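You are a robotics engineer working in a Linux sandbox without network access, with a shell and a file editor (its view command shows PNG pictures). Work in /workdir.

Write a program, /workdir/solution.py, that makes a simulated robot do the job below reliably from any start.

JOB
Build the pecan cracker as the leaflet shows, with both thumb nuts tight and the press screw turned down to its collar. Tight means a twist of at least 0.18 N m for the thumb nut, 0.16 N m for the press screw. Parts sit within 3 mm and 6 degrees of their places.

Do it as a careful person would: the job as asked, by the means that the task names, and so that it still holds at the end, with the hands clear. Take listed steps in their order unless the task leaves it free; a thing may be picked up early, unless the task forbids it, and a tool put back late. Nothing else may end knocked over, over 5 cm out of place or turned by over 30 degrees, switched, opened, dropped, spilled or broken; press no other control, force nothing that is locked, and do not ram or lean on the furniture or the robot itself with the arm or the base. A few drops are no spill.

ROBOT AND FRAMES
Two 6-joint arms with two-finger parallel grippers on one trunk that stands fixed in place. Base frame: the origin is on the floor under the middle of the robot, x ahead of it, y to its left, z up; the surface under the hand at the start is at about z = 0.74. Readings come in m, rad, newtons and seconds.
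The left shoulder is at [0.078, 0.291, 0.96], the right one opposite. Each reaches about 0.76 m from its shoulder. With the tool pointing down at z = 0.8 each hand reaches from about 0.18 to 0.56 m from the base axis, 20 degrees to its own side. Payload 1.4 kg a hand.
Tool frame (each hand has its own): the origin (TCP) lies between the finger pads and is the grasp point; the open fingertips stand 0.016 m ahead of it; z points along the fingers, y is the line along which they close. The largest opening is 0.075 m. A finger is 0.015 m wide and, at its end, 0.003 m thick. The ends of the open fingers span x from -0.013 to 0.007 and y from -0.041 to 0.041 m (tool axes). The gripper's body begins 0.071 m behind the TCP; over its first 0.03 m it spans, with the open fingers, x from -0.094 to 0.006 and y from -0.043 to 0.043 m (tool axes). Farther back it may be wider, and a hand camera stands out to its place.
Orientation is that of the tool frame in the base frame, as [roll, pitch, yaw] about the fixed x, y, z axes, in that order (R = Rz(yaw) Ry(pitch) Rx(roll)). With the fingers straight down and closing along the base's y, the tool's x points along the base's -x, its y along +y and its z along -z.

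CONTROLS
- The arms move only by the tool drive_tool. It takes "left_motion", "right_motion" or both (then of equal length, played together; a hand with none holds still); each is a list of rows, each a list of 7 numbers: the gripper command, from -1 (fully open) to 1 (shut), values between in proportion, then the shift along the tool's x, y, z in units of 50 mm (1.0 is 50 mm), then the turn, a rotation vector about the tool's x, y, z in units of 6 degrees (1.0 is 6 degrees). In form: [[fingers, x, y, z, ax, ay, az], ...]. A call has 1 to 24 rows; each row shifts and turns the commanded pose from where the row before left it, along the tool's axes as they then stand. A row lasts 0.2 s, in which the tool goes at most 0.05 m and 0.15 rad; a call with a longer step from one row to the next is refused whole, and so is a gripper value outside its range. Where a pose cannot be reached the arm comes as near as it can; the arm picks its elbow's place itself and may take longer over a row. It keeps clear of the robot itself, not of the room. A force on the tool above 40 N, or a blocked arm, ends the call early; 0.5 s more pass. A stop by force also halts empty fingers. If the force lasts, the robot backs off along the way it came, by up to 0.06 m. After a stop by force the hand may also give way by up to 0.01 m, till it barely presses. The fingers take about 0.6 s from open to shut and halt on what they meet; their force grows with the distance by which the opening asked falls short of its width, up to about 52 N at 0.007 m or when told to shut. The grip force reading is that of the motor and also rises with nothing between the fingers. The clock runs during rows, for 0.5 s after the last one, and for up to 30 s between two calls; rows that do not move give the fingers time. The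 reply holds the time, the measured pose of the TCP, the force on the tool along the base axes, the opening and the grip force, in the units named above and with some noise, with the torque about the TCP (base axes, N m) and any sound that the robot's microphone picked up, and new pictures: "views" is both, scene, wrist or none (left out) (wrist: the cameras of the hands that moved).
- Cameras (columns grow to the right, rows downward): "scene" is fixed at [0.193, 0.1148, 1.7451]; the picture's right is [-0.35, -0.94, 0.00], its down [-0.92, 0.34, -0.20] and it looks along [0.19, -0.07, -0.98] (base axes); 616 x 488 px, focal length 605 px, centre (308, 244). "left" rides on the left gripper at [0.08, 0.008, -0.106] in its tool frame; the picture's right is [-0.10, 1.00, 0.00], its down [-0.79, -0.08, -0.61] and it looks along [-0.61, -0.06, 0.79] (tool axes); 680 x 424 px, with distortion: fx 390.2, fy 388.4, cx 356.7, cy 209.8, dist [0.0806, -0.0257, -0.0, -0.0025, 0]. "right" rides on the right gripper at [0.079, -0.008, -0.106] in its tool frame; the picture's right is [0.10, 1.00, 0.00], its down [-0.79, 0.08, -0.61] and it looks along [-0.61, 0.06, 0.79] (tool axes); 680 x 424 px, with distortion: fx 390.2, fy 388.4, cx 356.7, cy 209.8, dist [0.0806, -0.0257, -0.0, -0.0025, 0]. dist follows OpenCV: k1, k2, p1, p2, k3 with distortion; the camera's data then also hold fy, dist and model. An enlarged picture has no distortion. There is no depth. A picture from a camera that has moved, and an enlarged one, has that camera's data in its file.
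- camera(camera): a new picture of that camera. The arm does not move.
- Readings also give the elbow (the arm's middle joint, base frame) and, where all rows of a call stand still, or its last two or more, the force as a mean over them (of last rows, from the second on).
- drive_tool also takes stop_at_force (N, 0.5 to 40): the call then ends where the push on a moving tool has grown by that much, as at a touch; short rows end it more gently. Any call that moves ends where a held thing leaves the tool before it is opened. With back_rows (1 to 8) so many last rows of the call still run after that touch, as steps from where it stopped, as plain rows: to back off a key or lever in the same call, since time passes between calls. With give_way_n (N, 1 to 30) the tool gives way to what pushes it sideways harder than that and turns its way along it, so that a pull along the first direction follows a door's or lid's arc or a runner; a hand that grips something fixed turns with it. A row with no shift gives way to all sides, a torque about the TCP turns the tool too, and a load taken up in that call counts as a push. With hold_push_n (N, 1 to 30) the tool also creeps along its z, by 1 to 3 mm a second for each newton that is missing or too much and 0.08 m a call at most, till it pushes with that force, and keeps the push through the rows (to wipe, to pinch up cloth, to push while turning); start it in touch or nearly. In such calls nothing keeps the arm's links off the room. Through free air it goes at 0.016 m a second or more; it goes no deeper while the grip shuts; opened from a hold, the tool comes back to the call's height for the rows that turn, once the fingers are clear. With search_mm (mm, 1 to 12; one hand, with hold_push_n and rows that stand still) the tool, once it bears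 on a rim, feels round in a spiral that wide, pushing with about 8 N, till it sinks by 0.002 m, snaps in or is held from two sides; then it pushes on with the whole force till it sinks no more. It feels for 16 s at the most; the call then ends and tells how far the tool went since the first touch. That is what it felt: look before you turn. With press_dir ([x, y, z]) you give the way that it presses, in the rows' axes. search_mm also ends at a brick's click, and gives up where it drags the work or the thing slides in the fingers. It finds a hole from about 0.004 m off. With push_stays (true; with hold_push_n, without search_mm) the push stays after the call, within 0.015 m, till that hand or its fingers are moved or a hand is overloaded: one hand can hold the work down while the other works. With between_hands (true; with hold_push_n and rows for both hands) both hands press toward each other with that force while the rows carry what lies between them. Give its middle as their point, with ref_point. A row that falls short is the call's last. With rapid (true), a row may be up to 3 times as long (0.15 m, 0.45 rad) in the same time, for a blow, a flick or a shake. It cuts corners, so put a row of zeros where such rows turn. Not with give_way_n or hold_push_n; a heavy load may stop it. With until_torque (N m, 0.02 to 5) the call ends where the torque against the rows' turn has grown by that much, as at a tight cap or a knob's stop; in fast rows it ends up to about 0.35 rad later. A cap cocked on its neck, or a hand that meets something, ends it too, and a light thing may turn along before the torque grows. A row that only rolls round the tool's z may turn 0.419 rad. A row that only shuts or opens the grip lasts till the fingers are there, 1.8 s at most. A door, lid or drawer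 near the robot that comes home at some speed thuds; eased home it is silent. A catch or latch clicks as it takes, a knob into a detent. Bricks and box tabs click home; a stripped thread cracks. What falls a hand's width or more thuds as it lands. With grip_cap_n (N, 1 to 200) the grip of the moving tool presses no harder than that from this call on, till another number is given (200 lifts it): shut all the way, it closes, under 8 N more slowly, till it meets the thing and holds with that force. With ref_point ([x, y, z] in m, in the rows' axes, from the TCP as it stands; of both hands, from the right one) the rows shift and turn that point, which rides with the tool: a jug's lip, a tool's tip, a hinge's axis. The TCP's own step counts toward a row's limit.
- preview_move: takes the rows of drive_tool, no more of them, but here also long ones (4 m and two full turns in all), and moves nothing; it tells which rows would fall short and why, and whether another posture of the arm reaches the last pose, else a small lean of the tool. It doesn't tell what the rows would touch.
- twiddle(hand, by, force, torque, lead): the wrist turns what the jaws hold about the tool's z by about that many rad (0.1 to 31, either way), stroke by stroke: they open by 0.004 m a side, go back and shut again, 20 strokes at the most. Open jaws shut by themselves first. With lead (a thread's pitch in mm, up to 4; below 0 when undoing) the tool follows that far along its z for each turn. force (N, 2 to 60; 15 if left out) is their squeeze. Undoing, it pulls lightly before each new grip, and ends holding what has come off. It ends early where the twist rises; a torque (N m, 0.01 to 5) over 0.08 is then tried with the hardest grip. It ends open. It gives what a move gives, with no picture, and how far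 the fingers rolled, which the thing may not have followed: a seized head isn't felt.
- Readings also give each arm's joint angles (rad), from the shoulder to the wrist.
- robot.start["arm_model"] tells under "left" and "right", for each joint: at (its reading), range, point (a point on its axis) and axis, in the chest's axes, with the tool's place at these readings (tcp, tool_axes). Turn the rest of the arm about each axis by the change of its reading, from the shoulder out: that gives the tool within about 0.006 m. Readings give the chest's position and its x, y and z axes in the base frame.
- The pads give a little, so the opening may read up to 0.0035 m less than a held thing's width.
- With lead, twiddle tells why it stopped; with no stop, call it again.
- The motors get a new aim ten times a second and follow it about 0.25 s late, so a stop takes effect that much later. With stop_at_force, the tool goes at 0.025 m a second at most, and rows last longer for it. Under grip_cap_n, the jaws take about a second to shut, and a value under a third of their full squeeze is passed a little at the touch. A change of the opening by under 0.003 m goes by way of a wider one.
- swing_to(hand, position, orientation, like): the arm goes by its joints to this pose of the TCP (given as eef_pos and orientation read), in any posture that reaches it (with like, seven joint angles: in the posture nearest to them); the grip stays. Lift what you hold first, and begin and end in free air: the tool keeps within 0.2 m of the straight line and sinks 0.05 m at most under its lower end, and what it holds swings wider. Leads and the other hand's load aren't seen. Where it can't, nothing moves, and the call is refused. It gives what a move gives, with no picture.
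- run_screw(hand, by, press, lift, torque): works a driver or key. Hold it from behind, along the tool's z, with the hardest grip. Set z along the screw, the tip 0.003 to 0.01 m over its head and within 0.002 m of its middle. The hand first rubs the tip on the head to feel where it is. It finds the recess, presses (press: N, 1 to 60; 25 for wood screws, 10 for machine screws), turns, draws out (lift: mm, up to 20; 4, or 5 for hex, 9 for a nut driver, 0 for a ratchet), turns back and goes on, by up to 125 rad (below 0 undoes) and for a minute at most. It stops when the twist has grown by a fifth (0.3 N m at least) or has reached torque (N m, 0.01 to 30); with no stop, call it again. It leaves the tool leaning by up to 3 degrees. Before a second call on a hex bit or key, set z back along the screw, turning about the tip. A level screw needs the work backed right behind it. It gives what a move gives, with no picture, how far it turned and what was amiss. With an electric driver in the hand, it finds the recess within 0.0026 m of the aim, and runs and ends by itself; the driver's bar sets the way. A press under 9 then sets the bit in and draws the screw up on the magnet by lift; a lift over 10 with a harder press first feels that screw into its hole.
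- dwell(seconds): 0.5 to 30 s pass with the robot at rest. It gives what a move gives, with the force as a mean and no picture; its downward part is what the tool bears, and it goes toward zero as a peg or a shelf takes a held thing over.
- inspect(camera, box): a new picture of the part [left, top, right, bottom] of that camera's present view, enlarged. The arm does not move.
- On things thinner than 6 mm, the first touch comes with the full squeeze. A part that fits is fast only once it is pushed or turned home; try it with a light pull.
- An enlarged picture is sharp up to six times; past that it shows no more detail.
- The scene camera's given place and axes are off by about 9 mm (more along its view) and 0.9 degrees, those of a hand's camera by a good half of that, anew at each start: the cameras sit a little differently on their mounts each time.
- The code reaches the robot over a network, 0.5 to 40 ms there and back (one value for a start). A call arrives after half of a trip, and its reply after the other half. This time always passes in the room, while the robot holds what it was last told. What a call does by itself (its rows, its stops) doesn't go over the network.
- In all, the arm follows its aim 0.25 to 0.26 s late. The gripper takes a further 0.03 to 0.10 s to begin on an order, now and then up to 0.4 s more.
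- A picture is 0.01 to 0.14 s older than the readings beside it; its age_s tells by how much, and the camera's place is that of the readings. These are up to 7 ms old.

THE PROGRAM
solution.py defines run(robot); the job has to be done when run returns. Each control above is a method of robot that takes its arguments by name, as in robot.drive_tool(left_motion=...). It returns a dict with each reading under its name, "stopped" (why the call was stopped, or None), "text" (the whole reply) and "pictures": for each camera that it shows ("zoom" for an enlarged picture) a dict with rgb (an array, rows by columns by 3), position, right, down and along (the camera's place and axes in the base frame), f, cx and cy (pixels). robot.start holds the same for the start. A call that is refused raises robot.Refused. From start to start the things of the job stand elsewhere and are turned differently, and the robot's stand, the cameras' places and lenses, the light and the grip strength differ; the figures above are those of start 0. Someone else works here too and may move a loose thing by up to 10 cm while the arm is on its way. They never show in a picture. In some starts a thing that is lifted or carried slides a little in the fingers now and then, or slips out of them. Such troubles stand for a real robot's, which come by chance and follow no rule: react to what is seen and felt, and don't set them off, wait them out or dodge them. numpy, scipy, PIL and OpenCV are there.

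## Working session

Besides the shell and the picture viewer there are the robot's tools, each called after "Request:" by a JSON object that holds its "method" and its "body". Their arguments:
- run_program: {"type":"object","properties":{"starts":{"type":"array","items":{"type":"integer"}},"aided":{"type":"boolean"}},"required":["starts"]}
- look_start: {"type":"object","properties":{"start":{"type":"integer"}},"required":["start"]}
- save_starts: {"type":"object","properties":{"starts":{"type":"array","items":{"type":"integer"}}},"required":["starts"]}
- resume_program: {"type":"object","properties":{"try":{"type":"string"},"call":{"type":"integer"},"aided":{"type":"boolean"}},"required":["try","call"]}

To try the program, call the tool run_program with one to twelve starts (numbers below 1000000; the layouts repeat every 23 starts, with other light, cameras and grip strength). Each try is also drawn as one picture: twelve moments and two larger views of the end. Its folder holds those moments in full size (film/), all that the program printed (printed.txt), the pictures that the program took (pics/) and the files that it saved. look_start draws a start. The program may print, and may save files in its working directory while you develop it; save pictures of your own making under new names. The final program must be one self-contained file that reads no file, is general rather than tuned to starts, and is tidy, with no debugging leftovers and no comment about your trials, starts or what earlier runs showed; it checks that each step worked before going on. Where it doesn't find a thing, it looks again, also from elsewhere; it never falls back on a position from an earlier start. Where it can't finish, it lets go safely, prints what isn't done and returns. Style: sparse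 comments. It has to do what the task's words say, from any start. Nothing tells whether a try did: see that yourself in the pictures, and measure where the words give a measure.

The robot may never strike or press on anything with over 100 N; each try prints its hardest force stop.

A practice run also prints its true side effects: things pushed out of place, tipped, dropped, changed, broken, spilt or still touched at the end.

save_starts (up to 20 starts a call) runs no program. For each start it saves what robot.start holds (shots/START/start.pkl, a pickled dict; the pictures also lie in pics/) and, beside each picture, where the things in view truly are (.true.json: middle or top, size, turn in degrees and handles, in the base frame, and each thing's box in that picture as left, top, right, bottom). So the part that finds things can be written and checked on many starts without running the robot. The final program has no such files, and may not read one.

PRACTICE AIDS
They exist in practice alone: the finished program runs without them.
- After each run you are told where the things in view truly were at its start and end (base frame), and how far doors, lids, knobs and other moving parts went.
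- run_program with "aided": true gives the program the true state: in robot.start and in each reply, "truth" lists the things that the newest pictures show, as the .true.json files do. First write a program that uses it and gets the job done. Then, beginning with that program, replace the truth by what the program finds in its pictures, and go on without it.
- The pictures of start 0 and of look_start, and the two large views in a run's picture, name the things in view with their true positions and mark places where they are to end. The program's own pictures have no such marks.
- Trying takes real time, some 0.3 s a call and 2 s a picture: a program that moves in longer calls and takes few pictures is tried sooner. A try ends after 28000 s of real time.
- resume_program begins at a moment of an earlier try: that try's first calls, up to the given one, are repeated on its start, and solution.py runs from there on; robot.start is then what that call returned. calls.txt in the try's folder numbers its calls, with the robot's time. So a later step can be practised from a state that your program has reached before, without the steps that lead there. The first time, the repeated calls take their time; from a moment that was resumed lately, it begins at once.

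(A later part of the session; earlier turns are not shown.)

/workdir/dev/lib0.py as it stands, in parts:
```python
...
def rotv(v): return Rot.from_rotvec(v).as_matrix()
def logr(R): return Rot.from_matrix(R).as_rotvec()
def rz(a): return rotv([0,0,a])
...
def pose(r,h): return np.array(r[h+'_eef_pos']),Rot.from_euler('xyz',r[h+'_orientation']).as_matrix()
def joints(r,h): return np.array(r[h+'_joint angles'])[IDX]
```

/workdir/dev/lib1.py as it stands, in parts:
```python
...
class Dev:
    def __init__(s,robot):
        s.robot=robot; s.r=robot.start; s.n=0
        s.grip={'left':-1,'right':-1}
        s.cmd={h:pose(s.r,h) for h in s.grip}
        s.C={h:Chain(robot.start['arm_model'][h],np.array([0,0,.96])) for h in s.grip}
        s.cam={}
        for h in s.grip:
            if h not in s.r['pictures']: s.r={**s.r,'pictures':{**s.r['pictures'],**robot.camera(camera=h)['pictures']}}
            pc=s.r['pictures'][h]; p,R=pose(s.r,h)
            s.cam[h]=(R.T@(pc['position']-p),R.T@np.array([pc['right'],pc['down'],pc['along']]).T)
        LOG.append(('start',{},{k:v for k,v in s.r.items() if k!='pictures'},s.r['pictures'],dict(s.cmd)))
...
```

View /tmp/a.png

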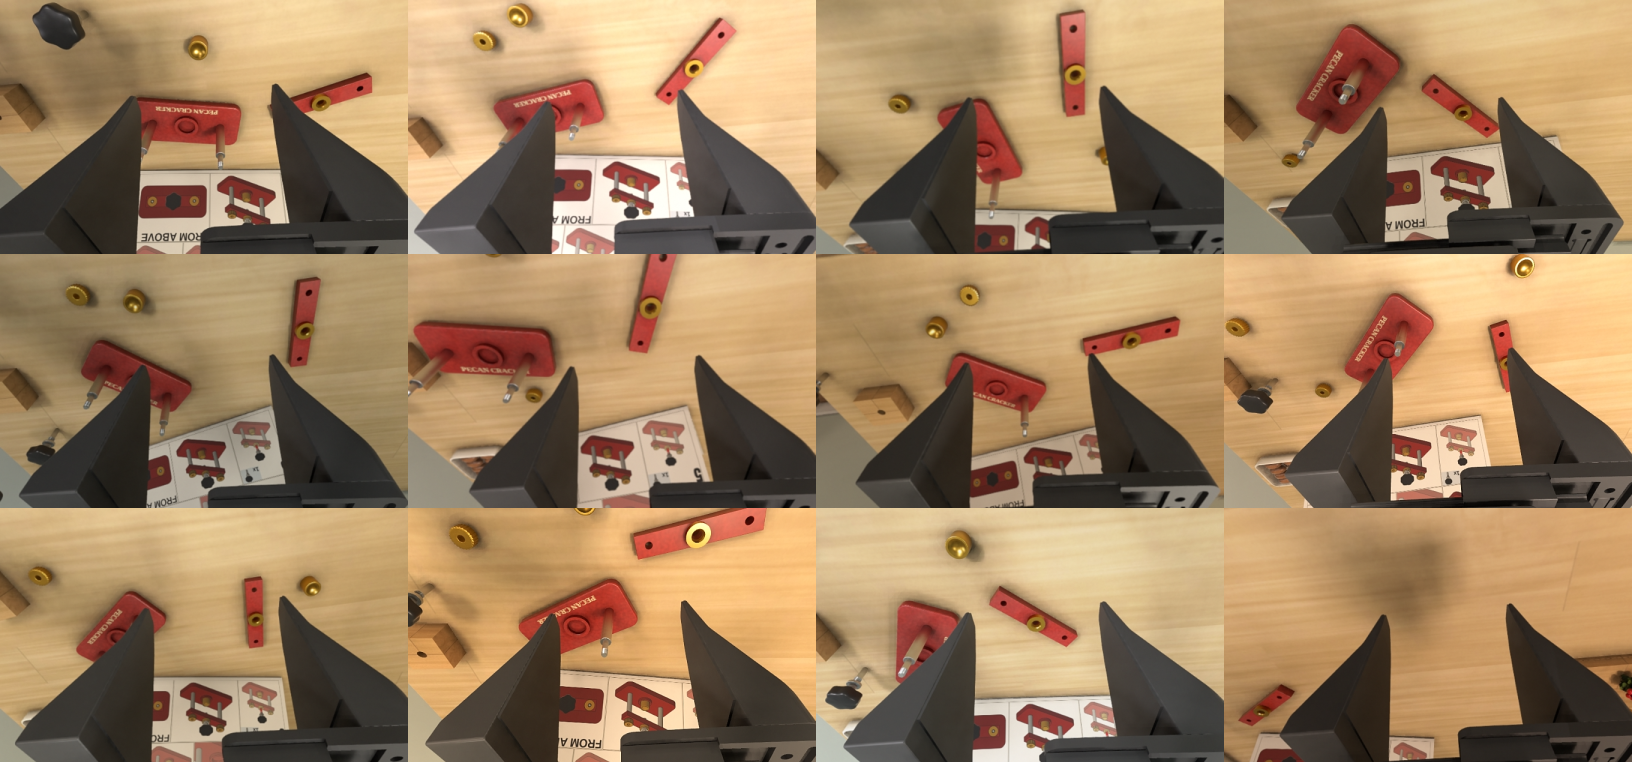

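```bash
df -h /workdir /tmp | cat; du -sh /workdir/runs/*; cd /workdir/dev; cat > vis0.py <<'E'
def rigid(R=np.eye(3),p=(0,0,0)):
    T=np.eye(4); T[:3,:3]=R; T[:3,3]=p; return T
def inv(T): return rigid(T[:3,:3].T,-T[:3,:3].T@T[:3,3])
def apply(T,X): return np.asarray(X)@T[:3,:3].T+T[:3,3]
def twist(x): return rigid(rotv(x[3:]),x[:3])
def untwist(T): return np.r_[T[:3,3],logr(T[:3,:3])]
class View:
    def __init__(s,pic):
        s.rgb=pic['rgb']; s.h,s.w=s.rgb.shape[:2]
        s.f=np.array([pic['f'],pic.get('fy',pic['f'])]); s.c=np.array([pic['cx'],pic['cy']])-.5
        s.dist=np.array(pic.get('dist',np.zeros(5)),float)
        u,_,v=np.linalg.svd(np.array([pic['right'],pic['down'],pic['along']]).T)
        s.T=rigid(u@v,pic['position'])
        s.img=s.rgb.astype(np.float32)
        s.hidden=np.zeros((s.h,s.w),bool)
    def project(s,X):
        X=np.asarray(X,float); z=np.maximum(X[...,2],1e-3); x=X[...,0]/z; y=X[...,1]/z
        k1,k2,p1,p2,_=s.dist; r=np.minimum(x*x+y*y,1.8); k=1+k1*r+k2*r*r
        return np.stack([x*k+2*p1*x*y+p2*(r+2*x*x),y*k+p1*(r+2*y*y)+2*p2*x*y],-1)*s.f+s.c
    def rays(s,uv):
        uv=np.asarray(uv,float); X=np.concatenate([(uv-s.c)/s.f,np.ones(uv.shape[:-1]+(1,))],-1)
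        for _ in range(6): X[...,:2]+=(uv-s.project(X))/s.f
        return X
    def sample(s,img,uv):
        uv=uv.astype(np.float32)
        return cv2.remap(img,uv[...,0],uv[...,1],cv2.INTER_LINEAR,borderMode=cv2.BORDER_REPLICATE)
def tints(c):
    R,G,B=c[...,0],c[...,1],c[...,2]; t=R+G+B+15
    return np.stack([(R-G)/t,(R-B)/t,(G-B)/t,.25*np.log(t)],-1)
RED,WARM,YELLOW,LIGHT,ANY=range(5)
def circle(c,r,n,a0=0,a1=2*np.pi):
    a=a0+(a1-a0)*(np.arange(n)+.5)/n; N=np.c_[np.cos(a),np.sin(a),0*a]
    return np.asarray(c)+r*N,N
def line(a,b,n):
    return np.asarray(a)+np.outer((np.arange(n)+.5)/n,np.subtract(b,a))
class Edges:
    def __init__(s): s.parts=[]
    def add(s,X,N,T,kind,sign,tag,keep=None,weight=1.):
        X=np.asarray(X,float); n=len(X); keep=np.ones(n,bool) if keep is None else keep
        s.parts.append([np.broadcast_to(a,(n,3))[keep] for a in (X,N,T)]+[np.full(keep.sum(),a) for a in (kind,sign,tag,weight)])
    def ring(s,c,r,n,kind,sign,tag,eye=None,side=0,weight=1.,test=None):
        X,N=circle(c,r,n); keep=np.ones(n,bool)
        if side: keep=side*np.sum((eye-X)*N,1)>0
        if test: keep&=test(X)
        s.add(X,N,np.cross([0,0,1],N),kind,sign,tag,keep,weight)
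    def flanks(s,c,r,z0,z1,n,kind,sign,tag,eye,weight=1.,test=None):
        d=eye[:2]-c[:2]; L=np.linalg.norm(d)
        if L<3*r: return
        for sg in (-1,1):
            a=np.arctan2(d[1],d[0])+sg*np.arccos(r/L); N=np.array([np.cos(a),np.sin(a),0]); P=np.r_[c[:2],0]+r*N
            X=line(P+[0,0,z0],P+[0,0,z1],n)
            s.add(X,N,[0,0,1.],kind,sign,tag,test(X) if test else None,weight)
    def done(s):
        s.X,s.N,s.T,s.kind,s.sign,s.tag,s.weight=[np.concatenate(a) for a in zip(*s.parts)]
        return s
def behind(X,eye,c,r,z0,z1):
    d=eye-X; dz=np.where(np.abs(d[:,2])<1e-6,1e-6,d[:,2])
    ta,tb=(z0-X[:,2])/dz,(z1-X[:,2])/dz
    lo,hi=np.maximum(np.minimum(ta,tb),0),np.minimum(np.maximum(ta,tb),1)
    o=X[:,:2]-np.asarray(c)[:2]; t=np.clip(-np.sum(o*d[:,:2],1)/(np.sum(d[:,:2]**2,1)+1e-12),lo,hi)
    return (hi>lo)&(np.linalg.norm(o+t[:,None]*d[:,:2],axis=1)<r)
G=dict(L=.095,W=.044,rc=.016,h=.0155,post=.062,rp=.0075,zs=.088,rs=.004,zt=.117,zth=.104,rt=.003,ro=.0205,ri=.016,rb=.0145,zr=.022,hp=.016)
def base_edges(eye,g=G,fine=True):
    E=Edges(); posts=[np.array([sx*g['post'],0,0]) for sx in (-1,1)]
    def clear(X):
        k=np.ones(len(X),bool)
        for c in posts: k&=~behind(X,eye,c,g['rp']+.0015,.02,g['zs'])&~behind(X,eye,c,g['rs']+.0015,g['zs'],g['zt']+.001)
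        return k
    a,b,r,h=g['L'],g['W'],g['rc'],g['h']; X=[];N=[]
    for sg in (-1,1):
        X+=[line([r-a,sg*b,h],[a-r,sg*b,h],36),line([sg*a,r-b,h],[sg*a,b-r,h],16)]
        N+=[np.tile([0,sg,0.],(36,1)),np.tile([sg,0,0.],(16,1))]
    for k,(sx,sy) in enumerate([(1,1),(-1,1),(-1,-1),(1,-1)]):
        x,n=circle([sx*(a-r),sy*(b-r),h],r,6,k*np.pi/2,(k+1)*np.pi/2); X.append(x); N.append(n)
    X=np.vstack(X);N=np.vstack(N); far=np.sum((eye-X)*N,1)<0.005
    E.add(X,N,np.cross([0,0,1],N),RED,-1,0,far&clear(X))
    for c in posts:
        E.ring(c+[0,0,g['zs']],g['rp'],24,WARM,1,1,test=lambda X:~behind(X,eye,c,g['rs']+.0007,g['zs'],g['zt']))
        E.flanks(c,g['rs'],g['zth']+.001,g['zt']-.002,6,WARM,1,2,eye)
        E.ring(c+[0,0,g['zt']],g['rt'],14,WARM,1,3,eye,-1)
        if fine:
            E.flanks(c,g['rp'],.025,g['zs']-.003,12,ANY,0,4,eye,.5)
            E.ring(c+[0,0,g['hp']],g['rp'],14,ANY,0,7,eye,1,.5)
    if fine:
        E.ring([0,0,g['zr']],g['ro'],48,LIGHT,-1,5,weight=.7,test=clear)
        E.ring([0,0,g['zr']],g['ri'],40,LIGHT,1,6,weight=.7,test=clear)
    return E.done()
def in_image(v,M,E):
    P=apply(M,E.X); u=v.project(P)
    t=v.project(P+1e-4*E.T@M[:3,:3].T)-u; t/=np.linalg.norm(t,axis=1,keepdims=True)+1e-12
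    n=np.c_[t[:,1],-t[:,0]]; n*=np.sign(np.sum(n*(v.project(P+1e-4*E.N@M[:3,:3].T)-u),1))[:,None]
    ok=(u[:,0]>3)&(u[:,0]<v.w-4)&(u[:,1]>3)&(u[:,1]<v.h-4)&(P[:,2]>.02)
    ui=np.clip(np.round(u).astype(int),0,[v.w-1,v.h-1])
    return u,n,t,ok&~v.hidden[ui[:,1],ui[:,0]]
def seek(v,E,u,n,t,reach):
    step=max(.5,reach/14); k=int(np.ceil(reach/step)); g=max(1,int(round(1/step))); s=np.arange(-k-g,k+g+1)*step
    P=u[:,None]+s[None,:,None]*n[:,None]
    c=sum(v.sample(v.img,P+a*t[:,None]) for a in (-1.5,0,1.5))/3
    F=tints(c); D=F[:,2*g:]-F[:,:-2*g]; s=s[g:-g]
    sharp=np.linalg.norm(c[:,2*g:]-c[:,:-2*g],axis=2)/(c.sum(2).mean(1,keepdims=True)+15)
    i=np.arange(len(u))
    resp=np.where((E.kind==ANY)[:,None],sharp,D[i,:,np.minimum(E.kind,3)]*E.sign[:,None])
    peak=np.zeros(resp.shape,bool); peak[:,1:-1]=(resp[:,1:-1]>=resp[:,:-2])&(resp[:,1:-1]>resp[:,2:])
    j=np.clip(np.argmax(np.where(peak,resp*np.exp(-(s/reach)**2),0),1),1,len(s)-2)
    a,b,c=resp[i,j-1],resp[i,j],resp[i,j+1]
    off=s[j]+step*np.clip(.5*(a-c)/np.minimum(a-2*b+c,-1e-9),-.5,.5)
    return off,np.where(peak[i,j],b,0)
def best_shift(v,M,E,span,blur=2.):
    u,n,t,ok=in_image(v,M,E); k=E.kind<ANY
    F=cv2.GaussianBlur(tints(v.img),(0,0),blur)
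    gx=cv2.Sobel(F,-1,1,0,scale=blur/8); gy=cv2.Sobel(F,-1,0,1,scale=blur/8); gx[v.hidden]=0; gy[v.hidden]=0
    a=np.arange(-span,span+1,max(1,int(blur))); S=np.stack(np.meshgrid(a,a),-1).reshape(-1,1,2)
    U=np.round(u[k]).astype(int)+S; inside=(U[...,0]>=0)&(U[...,0]<v.w)&(U[...,1]>=0)&(U[...,1]<v.h)
    x=np.clip(U[...,0],0,v.w-1); y=np.clip(U[...,1],0,v.h-1); c=E.kind[k]
    sc=(np.clip((gx[y,x,c]*n[k,0]+gy[y,x,c]*n[k,1])*E.sign[k],0,.04)*inside*E.weight[k]).sum(1)
    b=np.argmax(sc); c0=v.project(M[:3,3]); r0,r1=v.rays(np.array([c0,c0+S[b,0]]))
    w=np.cross(r0,r1)/np.linalg.norm(r0)/np.linalg.norm(r1)
    return rigid(rotv(w))@M,sc[b]
def fit(v,M,model,reaches=(12,8,5,3,2,2),sig=(.02,.02,.02,.1,.1,.1)):
    M0=M.copy(); W=np.diag(1/np.array(sig))
    for reach in reaches:
        E=model(inv(M)[:3,3],fine=reach<=3); u,n,t,ok=in_image(v,M,E); off,st=seek(v,E,u,n,t,reach)
        good=ok&(st>.012); q=u+off[:,None]*n; w0=good*E.weight*np.clip(st/.04,0,1)
        for it in range(4):
            u=v.project(apply(M,E.X)); r=np.sum((q-u)*n,1)
            J=np.stack([np.sum((v.project(apply(M@twist(d),E.X))-u)*n,1)/1e-5 for d in np.eye(6)*1e-5],1)
            c=max(.5,reach/4); w=w0/(1+(r/c)**2)**(1 if it<2 else 2)/(2*c)**2
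            H=J.T@(J*w[:,None])+W@W
            M=M@twist(np.linalg.solve(H,J.T@(w*r)-W@W@untwist(inv(M0)@M)))
    return M,dict(E=E,q=q,n=n,r=r,w=w,good=good,ok=ok,u=u,H=H,score=np.sum(good&(np.abs(r)<1))/max(1,ok.sum()))
def finger_mask(v):
    F=tints(cv2.GaussianBlur(v.img,(0,0),1)); 
    dark=((v.img.max(2)<105)&(F[...,0]<.1)&(F[...,1]<.14)).astype(np.uint8)
    dark=cv2.morphologyEx(dark,cv2.MORPH_OPEN,np.ones((3,3),np.uint8))
    n,lab=cv2.connectedComponents(dark)
    m=np.isin(lab,[k for k in np.unique(lab[-3:]) if k])
    return cv2.dilate(m.astype(np.uint8),np.ones((9,9),np.uint8))>0
def overlay(v,info,scale=2,box=None):
    im=cv2.resize(v.rgb,None,fx=scale,fy=scale,interpolation=cv2.INTER_CUBIC)
    for u,ok,g,r in zip(info['u'],info['ok'],info['good'],info['r']):
        if ok: cv2.circle(im,tuple(np.round(((u+.5)*scale-.5)*8).astype(int)),8,(0,255,0) if g and abs(r)<1 else (0,80,255),-1,cv2.LINE_AA,3)
    return im
E
cat > t3.py <<'E'
exec(open('lib0.py').read()); exec(open('vis0.py').read())
L=pickle.load(open('../runs/004_start0/log.pkl','rb'))
B=rigid(rz(np.radians(-101)),[.471,.098,.74]); ims=[]
for i in (22,26,17,30):
    v0=View(list(L[i-1][3].values())[0]); v0.hidden=finger_mask(v0); v=View(L[i][3]['zoom'])
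    M=inv(v0.T)@B; M,sc=best_shift(v0,M,base_edges(inv(M)[:3,3],fine=False),50)
    M,info=fit(v0,M,base_edges); print(info['score'],untwist(B@inv(M)@inv(v0.T)))
    E=base_edges(inv(M)[:3,3]); u,n,t,ok=in_image(v,M,E)
    ims.append(overlay(v,dict(u=u,ok=ok,good=ok,r=0*ok),1.4))
cv2.imwrite('/tmp/a.png',np.vstack([np.hstack(ims[:2]),np.hstack(ims[2:])])[...,::-1])
E
python3 t3.py
```

```text
Filesystem      Size  Used Avail Use% Mounted on
/dev/vda        252G  1.6G   80G   2% /
/dev/vda        252G  1.6G   80G   2% /
6.8M	/workdir/runs/002_start0
7.8M	/workdir/runs/003_start0
32M	/workdir/runs/004_start0
102M	/workdir/runs/005_start3
102M	/workdir/runs/005_start9
0.6075085324232082 [ 0.0066 -0.0113 -0.003  -0.0263 -0.0013 -0.0194]
0.39574468085106385 [ 0.0004 -0.0219  0.0087 -0.043  -0.0078 -0.0236]
0.68 [-0.0128 -0.003  -0.0032  0.008   0.0081 -0.0088]
0.6083333333333333 [ 0.0104 -0.0015 -0.0031 -0.0283 -0.008  -0.0387]
```

View /tmp/a.png

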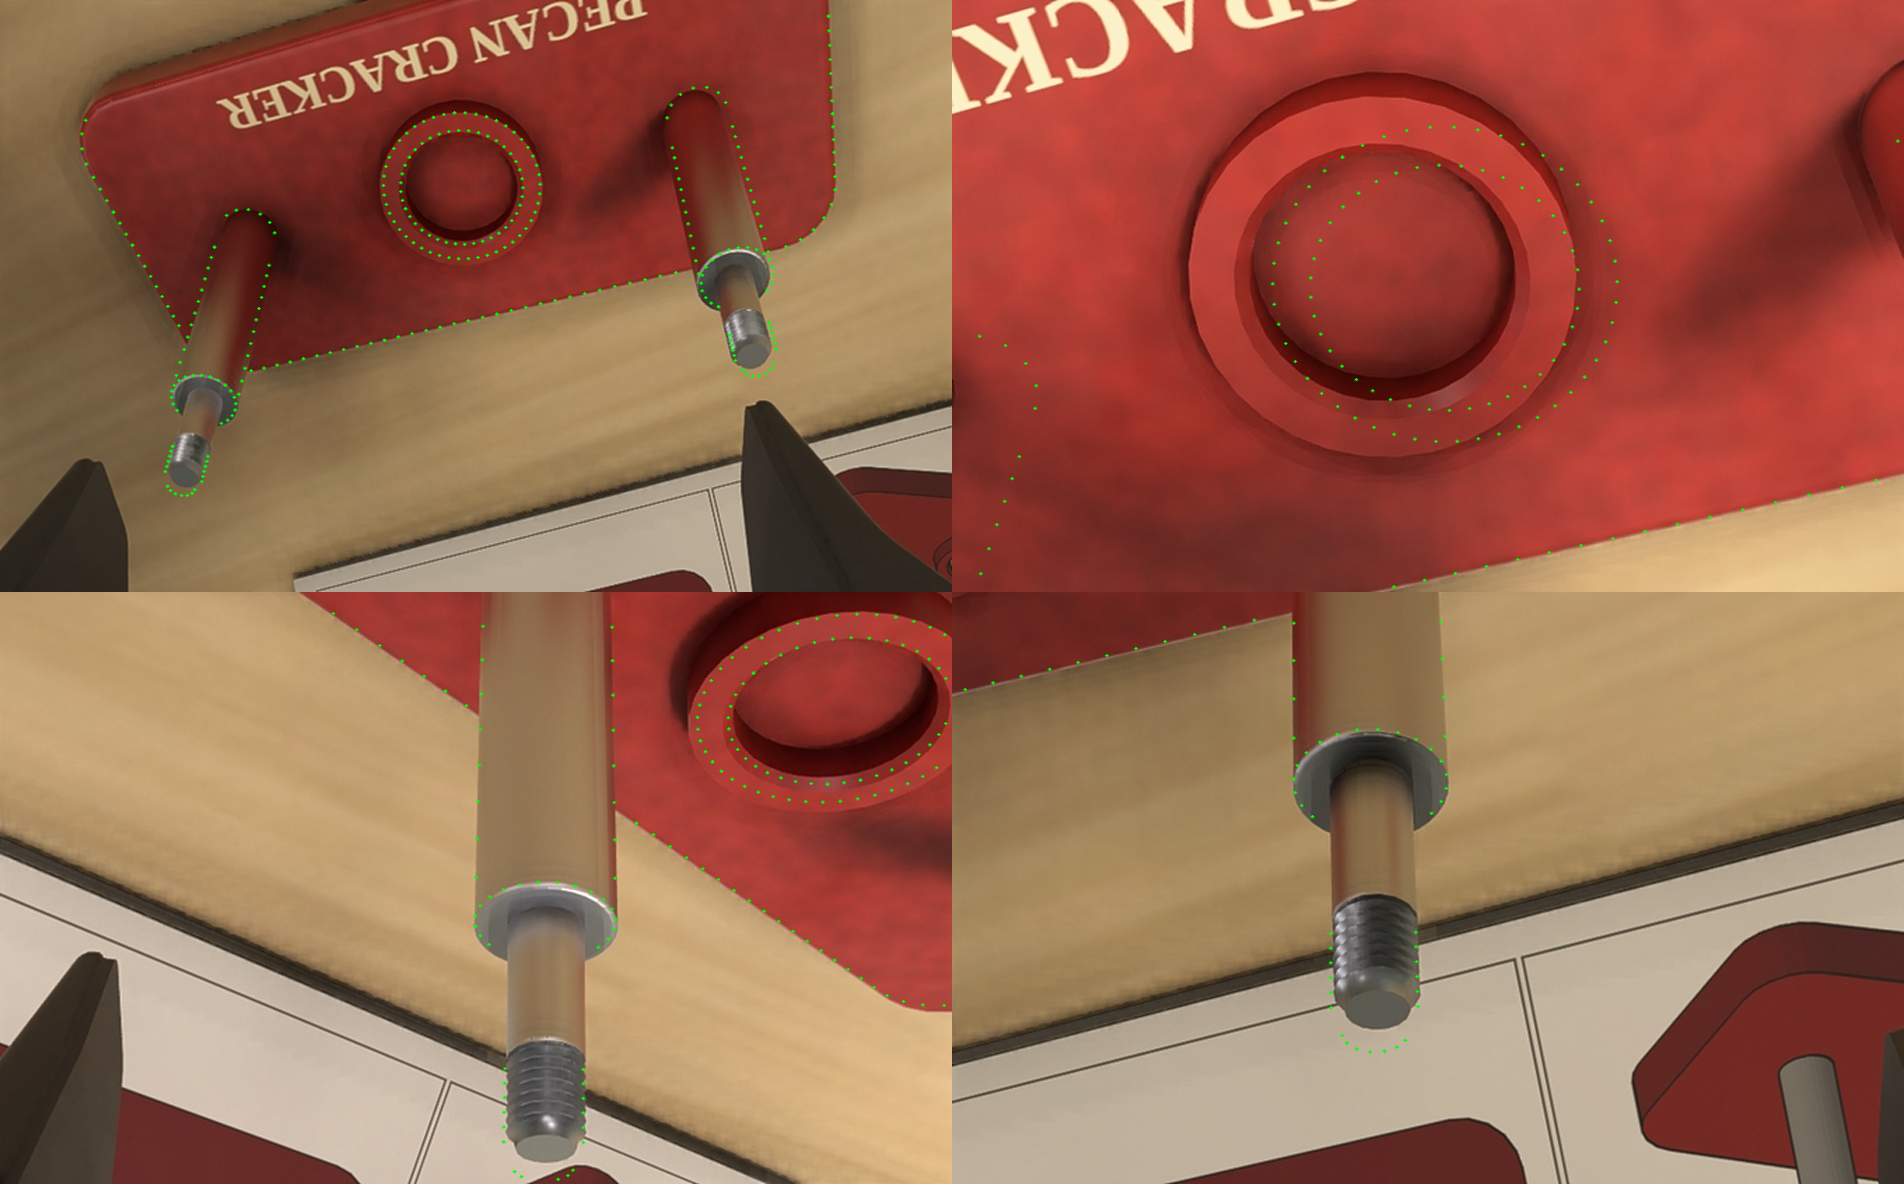

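```bash
cd /workdir/dev; cat > t4.py <<'E'
exec(open('lib0.py').read()); exec(open('vis0.py').read())
import sys
G['zs']=.090
data=[]
for run,B in (('005_start9',rigid(rz(np.radians(-64)),[.413,-.032,.74])),('005_start3',rigid(rz(np.radians(-49)),[.376,-.011,.74]))):
    L=pickle.load(open(f'../runs/{run}/log.pkl','rb'))
    for i,(n,kw,r,p,c) in enumerate(L):
        for h in ('left','right'):
            if i and h in p:
                v=View(p[h]); v.hidden=finger_mask(v)
                M=inv(v.T)@B; M,sc=best_shift(v,M,base_edges(inv(M)[:3,3],fine=False),50)
                M,info=fit(v,M,base_edges); v.img=None
                data.append(dict(run=run,i=i,h=h,v=v,M=M,info=info,B=B,r=r,cmd=c[h]))
print(np.round([d['info']['score'] for d in data],2))
names=['W','rc','h','post','rp','zs','rs','rt','ro','ri','zr','hp']
for rep in range(4):
    A=np.zeros((len(names),)*2); b=np.zeros(len(names))
    for d in data[::2]:
        v=d['v']; v.img=v.rgb.astype(np.float32); M,info=fit(v,d['M'],base_edges,(3,2)); v.img=None; d['M']=M; d['info']=info
        if info['score']<.6: continue
        eye=inv(M)[:3,3]; E=base_edges(eye); u,n,t,ok=in_image(v,M,E)
        if len(u)!=len(info['u']): continue
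        Js=[]
        for k in names:
            g=dict(G); g[k]+=1e-7; E2=base_edges(eye,g)
            if len(E2.X)!=len(E.X): break
            Js.append(np.sum((v.project(apply(M,E2.X))-u)*n,1)/1e-7)
        else:
            Js=np.array(Js).T; Jp=np.stack([np.sum((v.project(apply(M@twist(e),E.X))-u)*n,1)/1e-5 for e in np.eye(6)*1e-5],1)
            w=np.sqrt(info['w'])[:,None]; Js*=w; Jp*=w; r=info['r']*w[:,0]
            Js-=Jp@np.linalg.lstsq(Jp,Js,rcond=None)[0]; A+=Js.T@Js; b+=Js.T@r
    x=np.linalg.solve(A+1e4*np.eye(len(names)),b)
    for k,e in zip(names,x): G[k]+=e
    print({k:round(float(G[k])*1e3,2) for k in names},np.mean([d['info']['score'] for d in data[::2]]))
print(np.sqrt(np.diag(np.linalg.inv(A)))*1e3)
for d in data:
    v=d['v']; v.img=v.rgb.astype(np.float32); d['M'],d['info']=fit(v,d['M'],base_edges,(5,3,2,2)); v.img=None
print(np.round([d['info']['score'] for d in data],2))
pickle.dump([dict(run=d['run'],i=d['i'],h=d['h'],M=d['M'],T=d['v'].T,H=d['info']['H'],score=d['info']['score'],B=d['B'],r=d['r'],cmd=d['cmd']) for d in data],open('cal.pkl','wb'))
ims=[overlay(d['v'],d['info'],1)[:260,100:600] for d in data[::10][:16]]
cv2.imwrite('/tmp/a.png',np.vstack([np.hstack(ims[i*4:i*4+4]) for i in range(4)])[...,::-1])
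E
time python3 t4.py
```

```text
[0.71 0.65 0.54 0.63 0.43 0.6  0.56 0.72 0.71 0.74 0.62 0.55 0.45 0.54 0.61 0.71 0.68 0.61 0.64 0.7  0.6  0.74 0.36 0.55 0.77 0.5  0.4  0.42 0.4  0.41 0.42 0.39 0.38
 0.58 0.55 0.58 0.53 0.59 0.57 0.46 0.65 0.67 0.67 0.7  0.69 0.69 0.69 0.66 0.68 0.69 0.5  0.55 0.74 0.61 0.61 0.63 0.46 0.64 0.62 0.62 0.64 0.47 0.61 0.76 0.61 0.61
 0.63 0.62 0.62 0.6  0.62 0.61 0.59 0.47 0.47 0.48 0.49 0.6  0.81 0.6  0.66 0.65 0.64 0.66 0.65 0.69 0.66 0.66 0.65 0.38 0.71 0.67 0.73 0.75 0.75 0.8  0.75 0.73 0.76
 0.75 0.64 0.57 0.77 0.7  0.76 0.71 0.75 0.75 0.71 0.73 0.77 0.76 0.76 0.77 0.67 0.62 0.77 0.67 0.72 0.73 0.7  0.7  0.68 0.71 0.71 0.7  0.71 0.71 0.67 0.66 0.74 0.72
 0.66 0.69 0.72 0.71 0.71 0.7  0.71 0.75 0.79 0.68 0.62 0.64 0.59 0.61 0.65 0.63 0.65 0.62 0.66 0.67 0.66 0.65 0.72 0.66]
{'W': 43.89, 'rc': 16.13, 'h': 15.76, 'post': 61.57, 'rp': 7.48, 'zs': 90.14, 'rs': 3.95, 'rt': 3.03, 'ro': 20.71, 'ri': 15.88, 'zr': 22.65, 'hp': 16.61} 0.6474286212158659
{'W': 43.81, 'rc': 16.11, 'h': 15.73, 'post': 61.07, 'rp': 7.46, 'zs': 90.28, 'rs': 3.89, 'rt': 3.04, 'ro': 20.91, 'ri': 15.83, 'zr': 23.39, 'hp': 17.06} 0.7129487149771508
{'W': 43.76, 'rc': 16.12, 'h': 15.51, 'post': 60.63, 'rp': 7.43, 'zs': 90.34, 'rs': 3.83, 'rt': 3.03, 'ro': 21.05, 'ri': 15.89, 'zr': 24.02, 'hp': 17.33} 0.8230836386512386
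{'W': 43.76, 'rc': 16.13, 'h': 15.37, 'post': 60.4, 'rp': 7.42, 'zs': 90.37, 'rs': 3.79, 'rt': 3.04, 'ro': 21.09, 'ri': 15.94, 'zr': 24.3, 'hp': 17.46} 0.8647601643889536
[0.039  0.1507 0.1981 0.0549 0.0163 0.124  0.0292 0.0628 0.0235 0.03   0.1504 0.1945]
[0.89 0.92 0.88 0.95 0.89 0.93 0.94 0.95 0.94 0.96 0.95 0.88 0.43 0.83 0.92 0.9  0.92 0.91 0.92 0.9  0.91 0.91 0.37 0.85 0.96 0.52 0.38 0.5  0.93 0.43 0.4  0.39 0.37
 0.91 0.95 0.94 0.93 0.92 0.9  0.82 0.92 0.86 0.81 0.82 0.82 0.83 0.84 0.82 0.81 0.84 0.84 0.87 0.88 0.85 0.85 0.87 0.85 0.88 0.87 0.86 0.88 0.86 0.88 0.91 0.81 0.8
 0.81 0.84 0.83 0.84 0.81 0.82 0.85 0.85 0.83 0.84 0.83 0.87 0.91 0.94 0.89 0.94 0.96 0.93 0.92 0.95 0.95 0.94 0.94 0.49 0.91 0.93 0.89 0.9  0.9  0.91 0.93 0.91 0.94
 0.91 0.98 0.87 0.88 0.89 0.9  0.9  0.92 0.93 0.9  0.9  0.94 0.91 0.89 0.9  0.94 0.9  0.87 0.94 0.9  0.87 0.93 0.94 0.96 0.93 0.94 0.92 0.95 0.93 0.94 0.86 0.93 0.94
 0.94 0.93 0.93 0.92 0.92 0.94 0.91 0.92 0.92 0.93 0.93 0.96 0.93 0.95 0.96 0.94 0.94 0.94 0.91 0.94 0.92 0.92 0.92 0.92]
real	1m45.604s
user	1m31.830s
sys	0m4.157s
```

View /tmp/a.png

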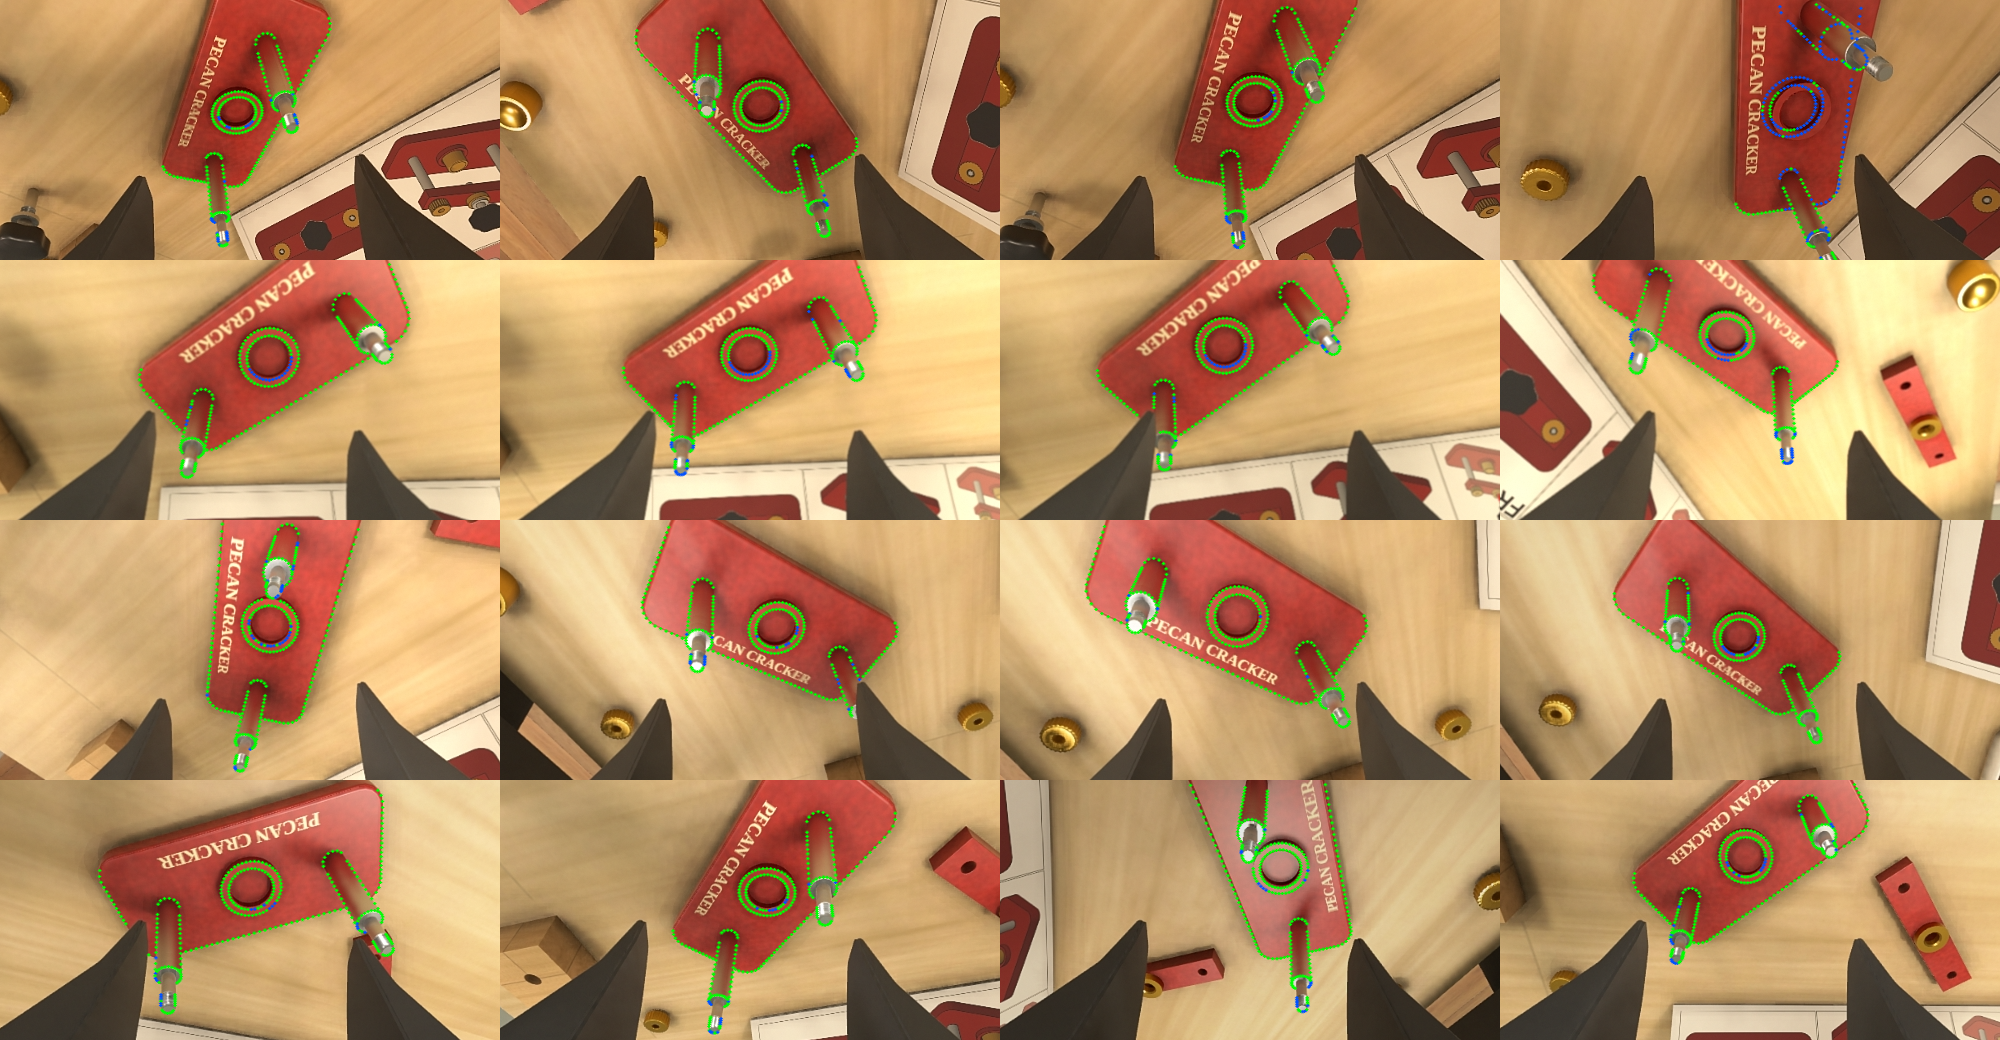

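```bash
cd /workdir/dev; sed -i "s/^G=dict.*/G=dict(L=.0946,W=.0436,rc=.016,h=.0155,post=.060,rp=.0074,zs=.0903,rs=.0038,zt=.117,zth=.106,rt=.003,ro=.021,ri=.0159,rb=.0145,zr=.0245,hp=.018)/" vis0.py; sed -i "s/^G\['zs'\]=.090//; s/names=\['W','rc','h','post'/names=['L','W','rc','h'/; s/if info\['score'\]<.6/if info['score']<.75/" t4.py; time python3 t4.py | tail -12
cat > t5.py <<'E'
exec(open('lib0.py').read()); exec(open('vis0.py').read())
D=pickle.load(open('cal.pkl','rb'))
for run in ('005_start9',):
  for h in ('left','right'):
    print(run,h)
    for d in D:
        if d['run']==run and d['h']==h and d['score']>.75:
            Tc=d['B']@inv(d['M']); p,R=pose(d['r'],h); Tt=rigid(R,p)
            true=Tc@inv(d['T'])@Tt
            if d['i']%63<32: print(d['i'],np.round(joints(d['r'],h),2),np.round((true[:3,3]-p)*1e3,1),np.round(np.degrees(logr(true[:3,:3]@R.T)),2))
E
python3 t5.py
```

```text
 0.92 0.98 0.88 0.89 0.91 0.9  0.91 0.91 0.93 0.9  0.9  0.93 0.9  0.88 0.89 0.92 0.9  0.87 0.93 0.9  0.88 0.94 0.94 0.96 0.93 0.93 0.93 0.95 0.94 0.96 0.86 0.91 0.95
 0.93 0.93 0.92 0.93 0.92 0.93 0.9  0.94 0.93 0.92 0.92 0.96 0.94 0.95 0.96 0.96 0.95 0.93 0.89 0.95 0.94 0.92 0.92 0.92]
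{'L': 94.55, 'W': 43.56, 'rc': 16.0, 'h': 15.83, 'rp': 7.39, 'zs': 90.43, 'rs': 3.78, 'rt': 3.01, 'ro': 21.0, 'ri': 15.91, 'zr': 24.82, 'hp': 18.1} 0.8639460610214724
{'L': 94.53, 'W': 43.55, 'rc': 15.98, 'h': 15.99, 'rp': 7.39, 'zs': 90.5, 'rs': 3.77, 'rt': 3.02, 'ro': 21.0, 'ri': 15.91, 'zr': 24.97, 'hp': 18.18} 0.8693914457932949
{'L': 94.51, 'W': 43.54, 'rc': 15.97, 'h': 16.08, 'rp': 7.39, 'zs': 90.54, 'rs': 3.76, 'rt': 3.02, 'ro': 21.0, 'ri': 15.91, 'zr': 25.05, 'hp': 18.23} 0.870941100296233
{'L': 94.51, 'W': 43.54, 'rc': 15.97, 'h': 16.12, 'rp': 7.39, 'zs': 90.56, 'rs': 3.74, 'rt': 3.03, 'ro': 21.0, 'ri': 15.91, 'zr': 25.08, 'hp': 18.25} 0.8742314473445205
[0.0742 0.056  0.1403 0.2344 0.015  0.1175 0.0271 0.0593 0.0206 0.0264 0.1697 0.2082]
[0.91 0.93 0.86 0.96 0.9  0.93 0.94 0.95 0.94 0.96 0.94 0.89 0.44 0.81 0.94 0.91 0.94 0.65 0.94 0.68 0.93 0.91 0.91 0.86 0.96 0.49 0.5  0.4  0.93 0.43 0.4  0.35 0.39
 0.91 0.97 0.93 0.93 0.93 0.9  0.83 0.91 0.86 0.81 0.83 0.83 0.83 0.85 0.81 0.82 0.84 0.84 0.87 0.88 0.86 0.87 0.87 0.85 0.88 0.89 0.87 0.9  0.86 0.88 0.91 0.83 0.82
 0.84 0.84 0.85 0.86 0.82 0.85 0.85 0.86 0.83 0.84 0.84 0.86 0.92 0.92 0.89 0.95 0.97 0.94 0.92 0.96 0.95 0.95 0.95 0.91 0.92 0.93 0.89 0.91 0.9  0.91 0.91 0.91 0.94
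 0.92 0.99 0.88 0.89 0.91 0.9  0.9  0.9  0.93 0.91 0.9  0.93 0.91 0.89 0.91 0.94 0.9  0.88 0.94 0.91 0.88 0.96 0.95 0.95 0.93 0.93 0.94 0.95 0.93 0.96 0.87 0.93 0.95
 0.95 0.94 0.93 0.94 0.94 0.94 0.92 0.94 0.95 0.95 0.95 0.96 0.95 0.95 0.96 0.96 0.96 0.94 0.91 0.95 0.94 0.92 0.93 0.92]
005_start9 left
4 [0.84 0.42 1.42 1.11 1.73 0.1 ] [-3.2 -3.1 -2. ] [-1.23 -0.77  5.34]
5 [ 0.74  0.66  1.16  1.12  1.58 -0.44] [-4.7 -2.8 -2. ] [-0.58 -0.95  5.19]
6 [0.8  0.69 1.15 1.11 1.68 0.87] [ 0.4 -1.  -2.6] [-1.58 -0.78  5.17]
7 [ 0.73  0.72  1.    1.33  1.51 -1.04] [-6.  -2.5 -2.8] [-0.1  -1.51  5.35]
9 [ 0.71  0.75  0.97  1.37  1.51 -1.07] [-5.5  0.1 -3.3] [ 0.2  -1.44  5.42]
11 [ 0.72  0.68  1.02  1.32  1.51 -1.05] [-6.2 -2.2 -2.2] [-0.19 -1.27  5.28]
13 [ 0.71  0.68  1.02  1.32  1.51 -1.07] [-5.3  0.2 -1.9] [-0.19 -1.41  5.48]
15 [ 0.72  0.74  0.99  1.35  1.51 -1.04] [-6.7 -2.4 -3.2] [ 0.17 -1.39  5.25]
17 [ 0.72  0.74  0.99  1.35  1.51 -1.04] [-6.8 -2.3 -3.1] [ 0.13 -1.43  5.26]
19 [ 0.72  0.71  1.02  1.33  1.51 -1.07] [-7.  -1.8 -3.2] [-0.02 -1.32  5.07]
21 [ 0.72  0.72  0.99  1.35  1.51 -1.04] [-5.8 -1.1 -2.7] [-0.03 -1.3   5.42]
22 [0.72 0.72 1.14 1.15 1.56 0.9 ] [-0.1 -1.  -4.4] [-0.77 -0.74  5.15]
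24 [0.86 0.62 1.25 1.16 1.68 1.3 ] [-0.1 -0.9 -4.5] [-1.4  -0.94  5.13]
25 [0.83 0.63 1.12 1.23 1.68 0.09] [-4.7 -4.7 -2.7] [-0.87 -1.04  5.24]
27 [0.82 0.67 1.1  1.26 1.68 0.07] [-2.6 -2.8 -4.1] [-0.63 -1.18  5.37]
29 [0.82 0.61 1.13 1.23 1.68 0.09] [-4.3 -4.5 -2.4] [-0.97 -0.94  5.29]
63 [0.71 0.78 0.98 1.3  1.5  1.24] [-0.9 -1.8 -4.7] [-0.34 -0.82  5.  ]
005_start9 right
67 [0.55 0.41 1.58 0.97 1.44 0.24] [-2.7 -2.   4.3] [-0.57 -1.76  4.69]
68 [0.57 0.77 1.   1.41 1.53 0.88] [-1.  -1.1  3.8] [ 0.59 -1.04  4.67]
69 [ 0.61  0.68  1.24  1.14  1.49 -0.95] [ 2.7 -0.1  3.7] [-0.68 -0.92  4.39]
70 [0.82 0.56 1.3  1.24 1.79 1.26] [-4.7  0.9  2.8] [-0.52 -0.16  4.53]
72 [0.81 0.56 1.3  1.25 1.79 1.26] [-4.7  0.3  3.3] [-0.53 -0.04  4.56]
74 [0.83 0.51 1.32 1.25 1.79 1.29] [-6.8  2.   4. ] [-0.52 -0.24  4.72]
76 [0.83 0.56 1.3  1.26 1.79 1.29] [-6.9  2.1  2.8] [-0.55 -0.04  4.77]
78 [0.82 0.51 1.32 1.24 1.79 1.26] [-5.1  0.5  4.1] [-0.54 -0.31  4.52]
80 [0.82 0.51 1.3  1.26 1.79 1.26] [-5.   0.6  4.2] [-0.63 -0.26  4.47]
82 [0.82 0.52 1.32 1.25 1.79 1.29] [-5.3  0.5  4.3] [-0.51 -0.19  4.47]
84 [0.82 0.55 1.29 1.26 1.79 1.26] [-5.2  0.5  3.6] [-0.59 -0.13  4.55]
85 [0.6  0.51 1.34 1.18 1.54 0.87] [-3.3 -1.2  3.3] [-0.45 -1.24  4.53]
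86 [0.56 0.53 1.34 1.18 1.46 1.08] [-4.3 -0.2  4.4] [-0.05 -1.66  4.83]
87 [ 0.55  0.66  1.05  1.33  1.44 -1.26] [1.9 2.2 3.9] [-0.32 -1.2   4.72]
88 [0.56 0.56 1.32 1.17 1.46 0.9 ] [-2.3 -1.9  3.3] [-0.07 -1.33  4.56]
90 [0.55 0.56 1.31 1.18 1.46 0.9 ] [-2.4 -2.4  3.4] [-0.11 -1.34  4.54]
92 [0.57 0.52 1.34 1.14 1.46 0.92] [-4.1 -0.   4.2] [-0.18 -1.57  4.75]
94 [0.57 0.56 1.32 1.16 1.46 0.93] [-3.9 -0.2  3.5] [-0.06 -1.4   4.74]
126 [0.67 0.64 1.18 1.26 1.62 0.6 ] [-1.9 -1.1  3.6] [-0.14 -0.67  4.54]
real	1m54.339s
user	1m43.218s
sys	0m4.232s
```

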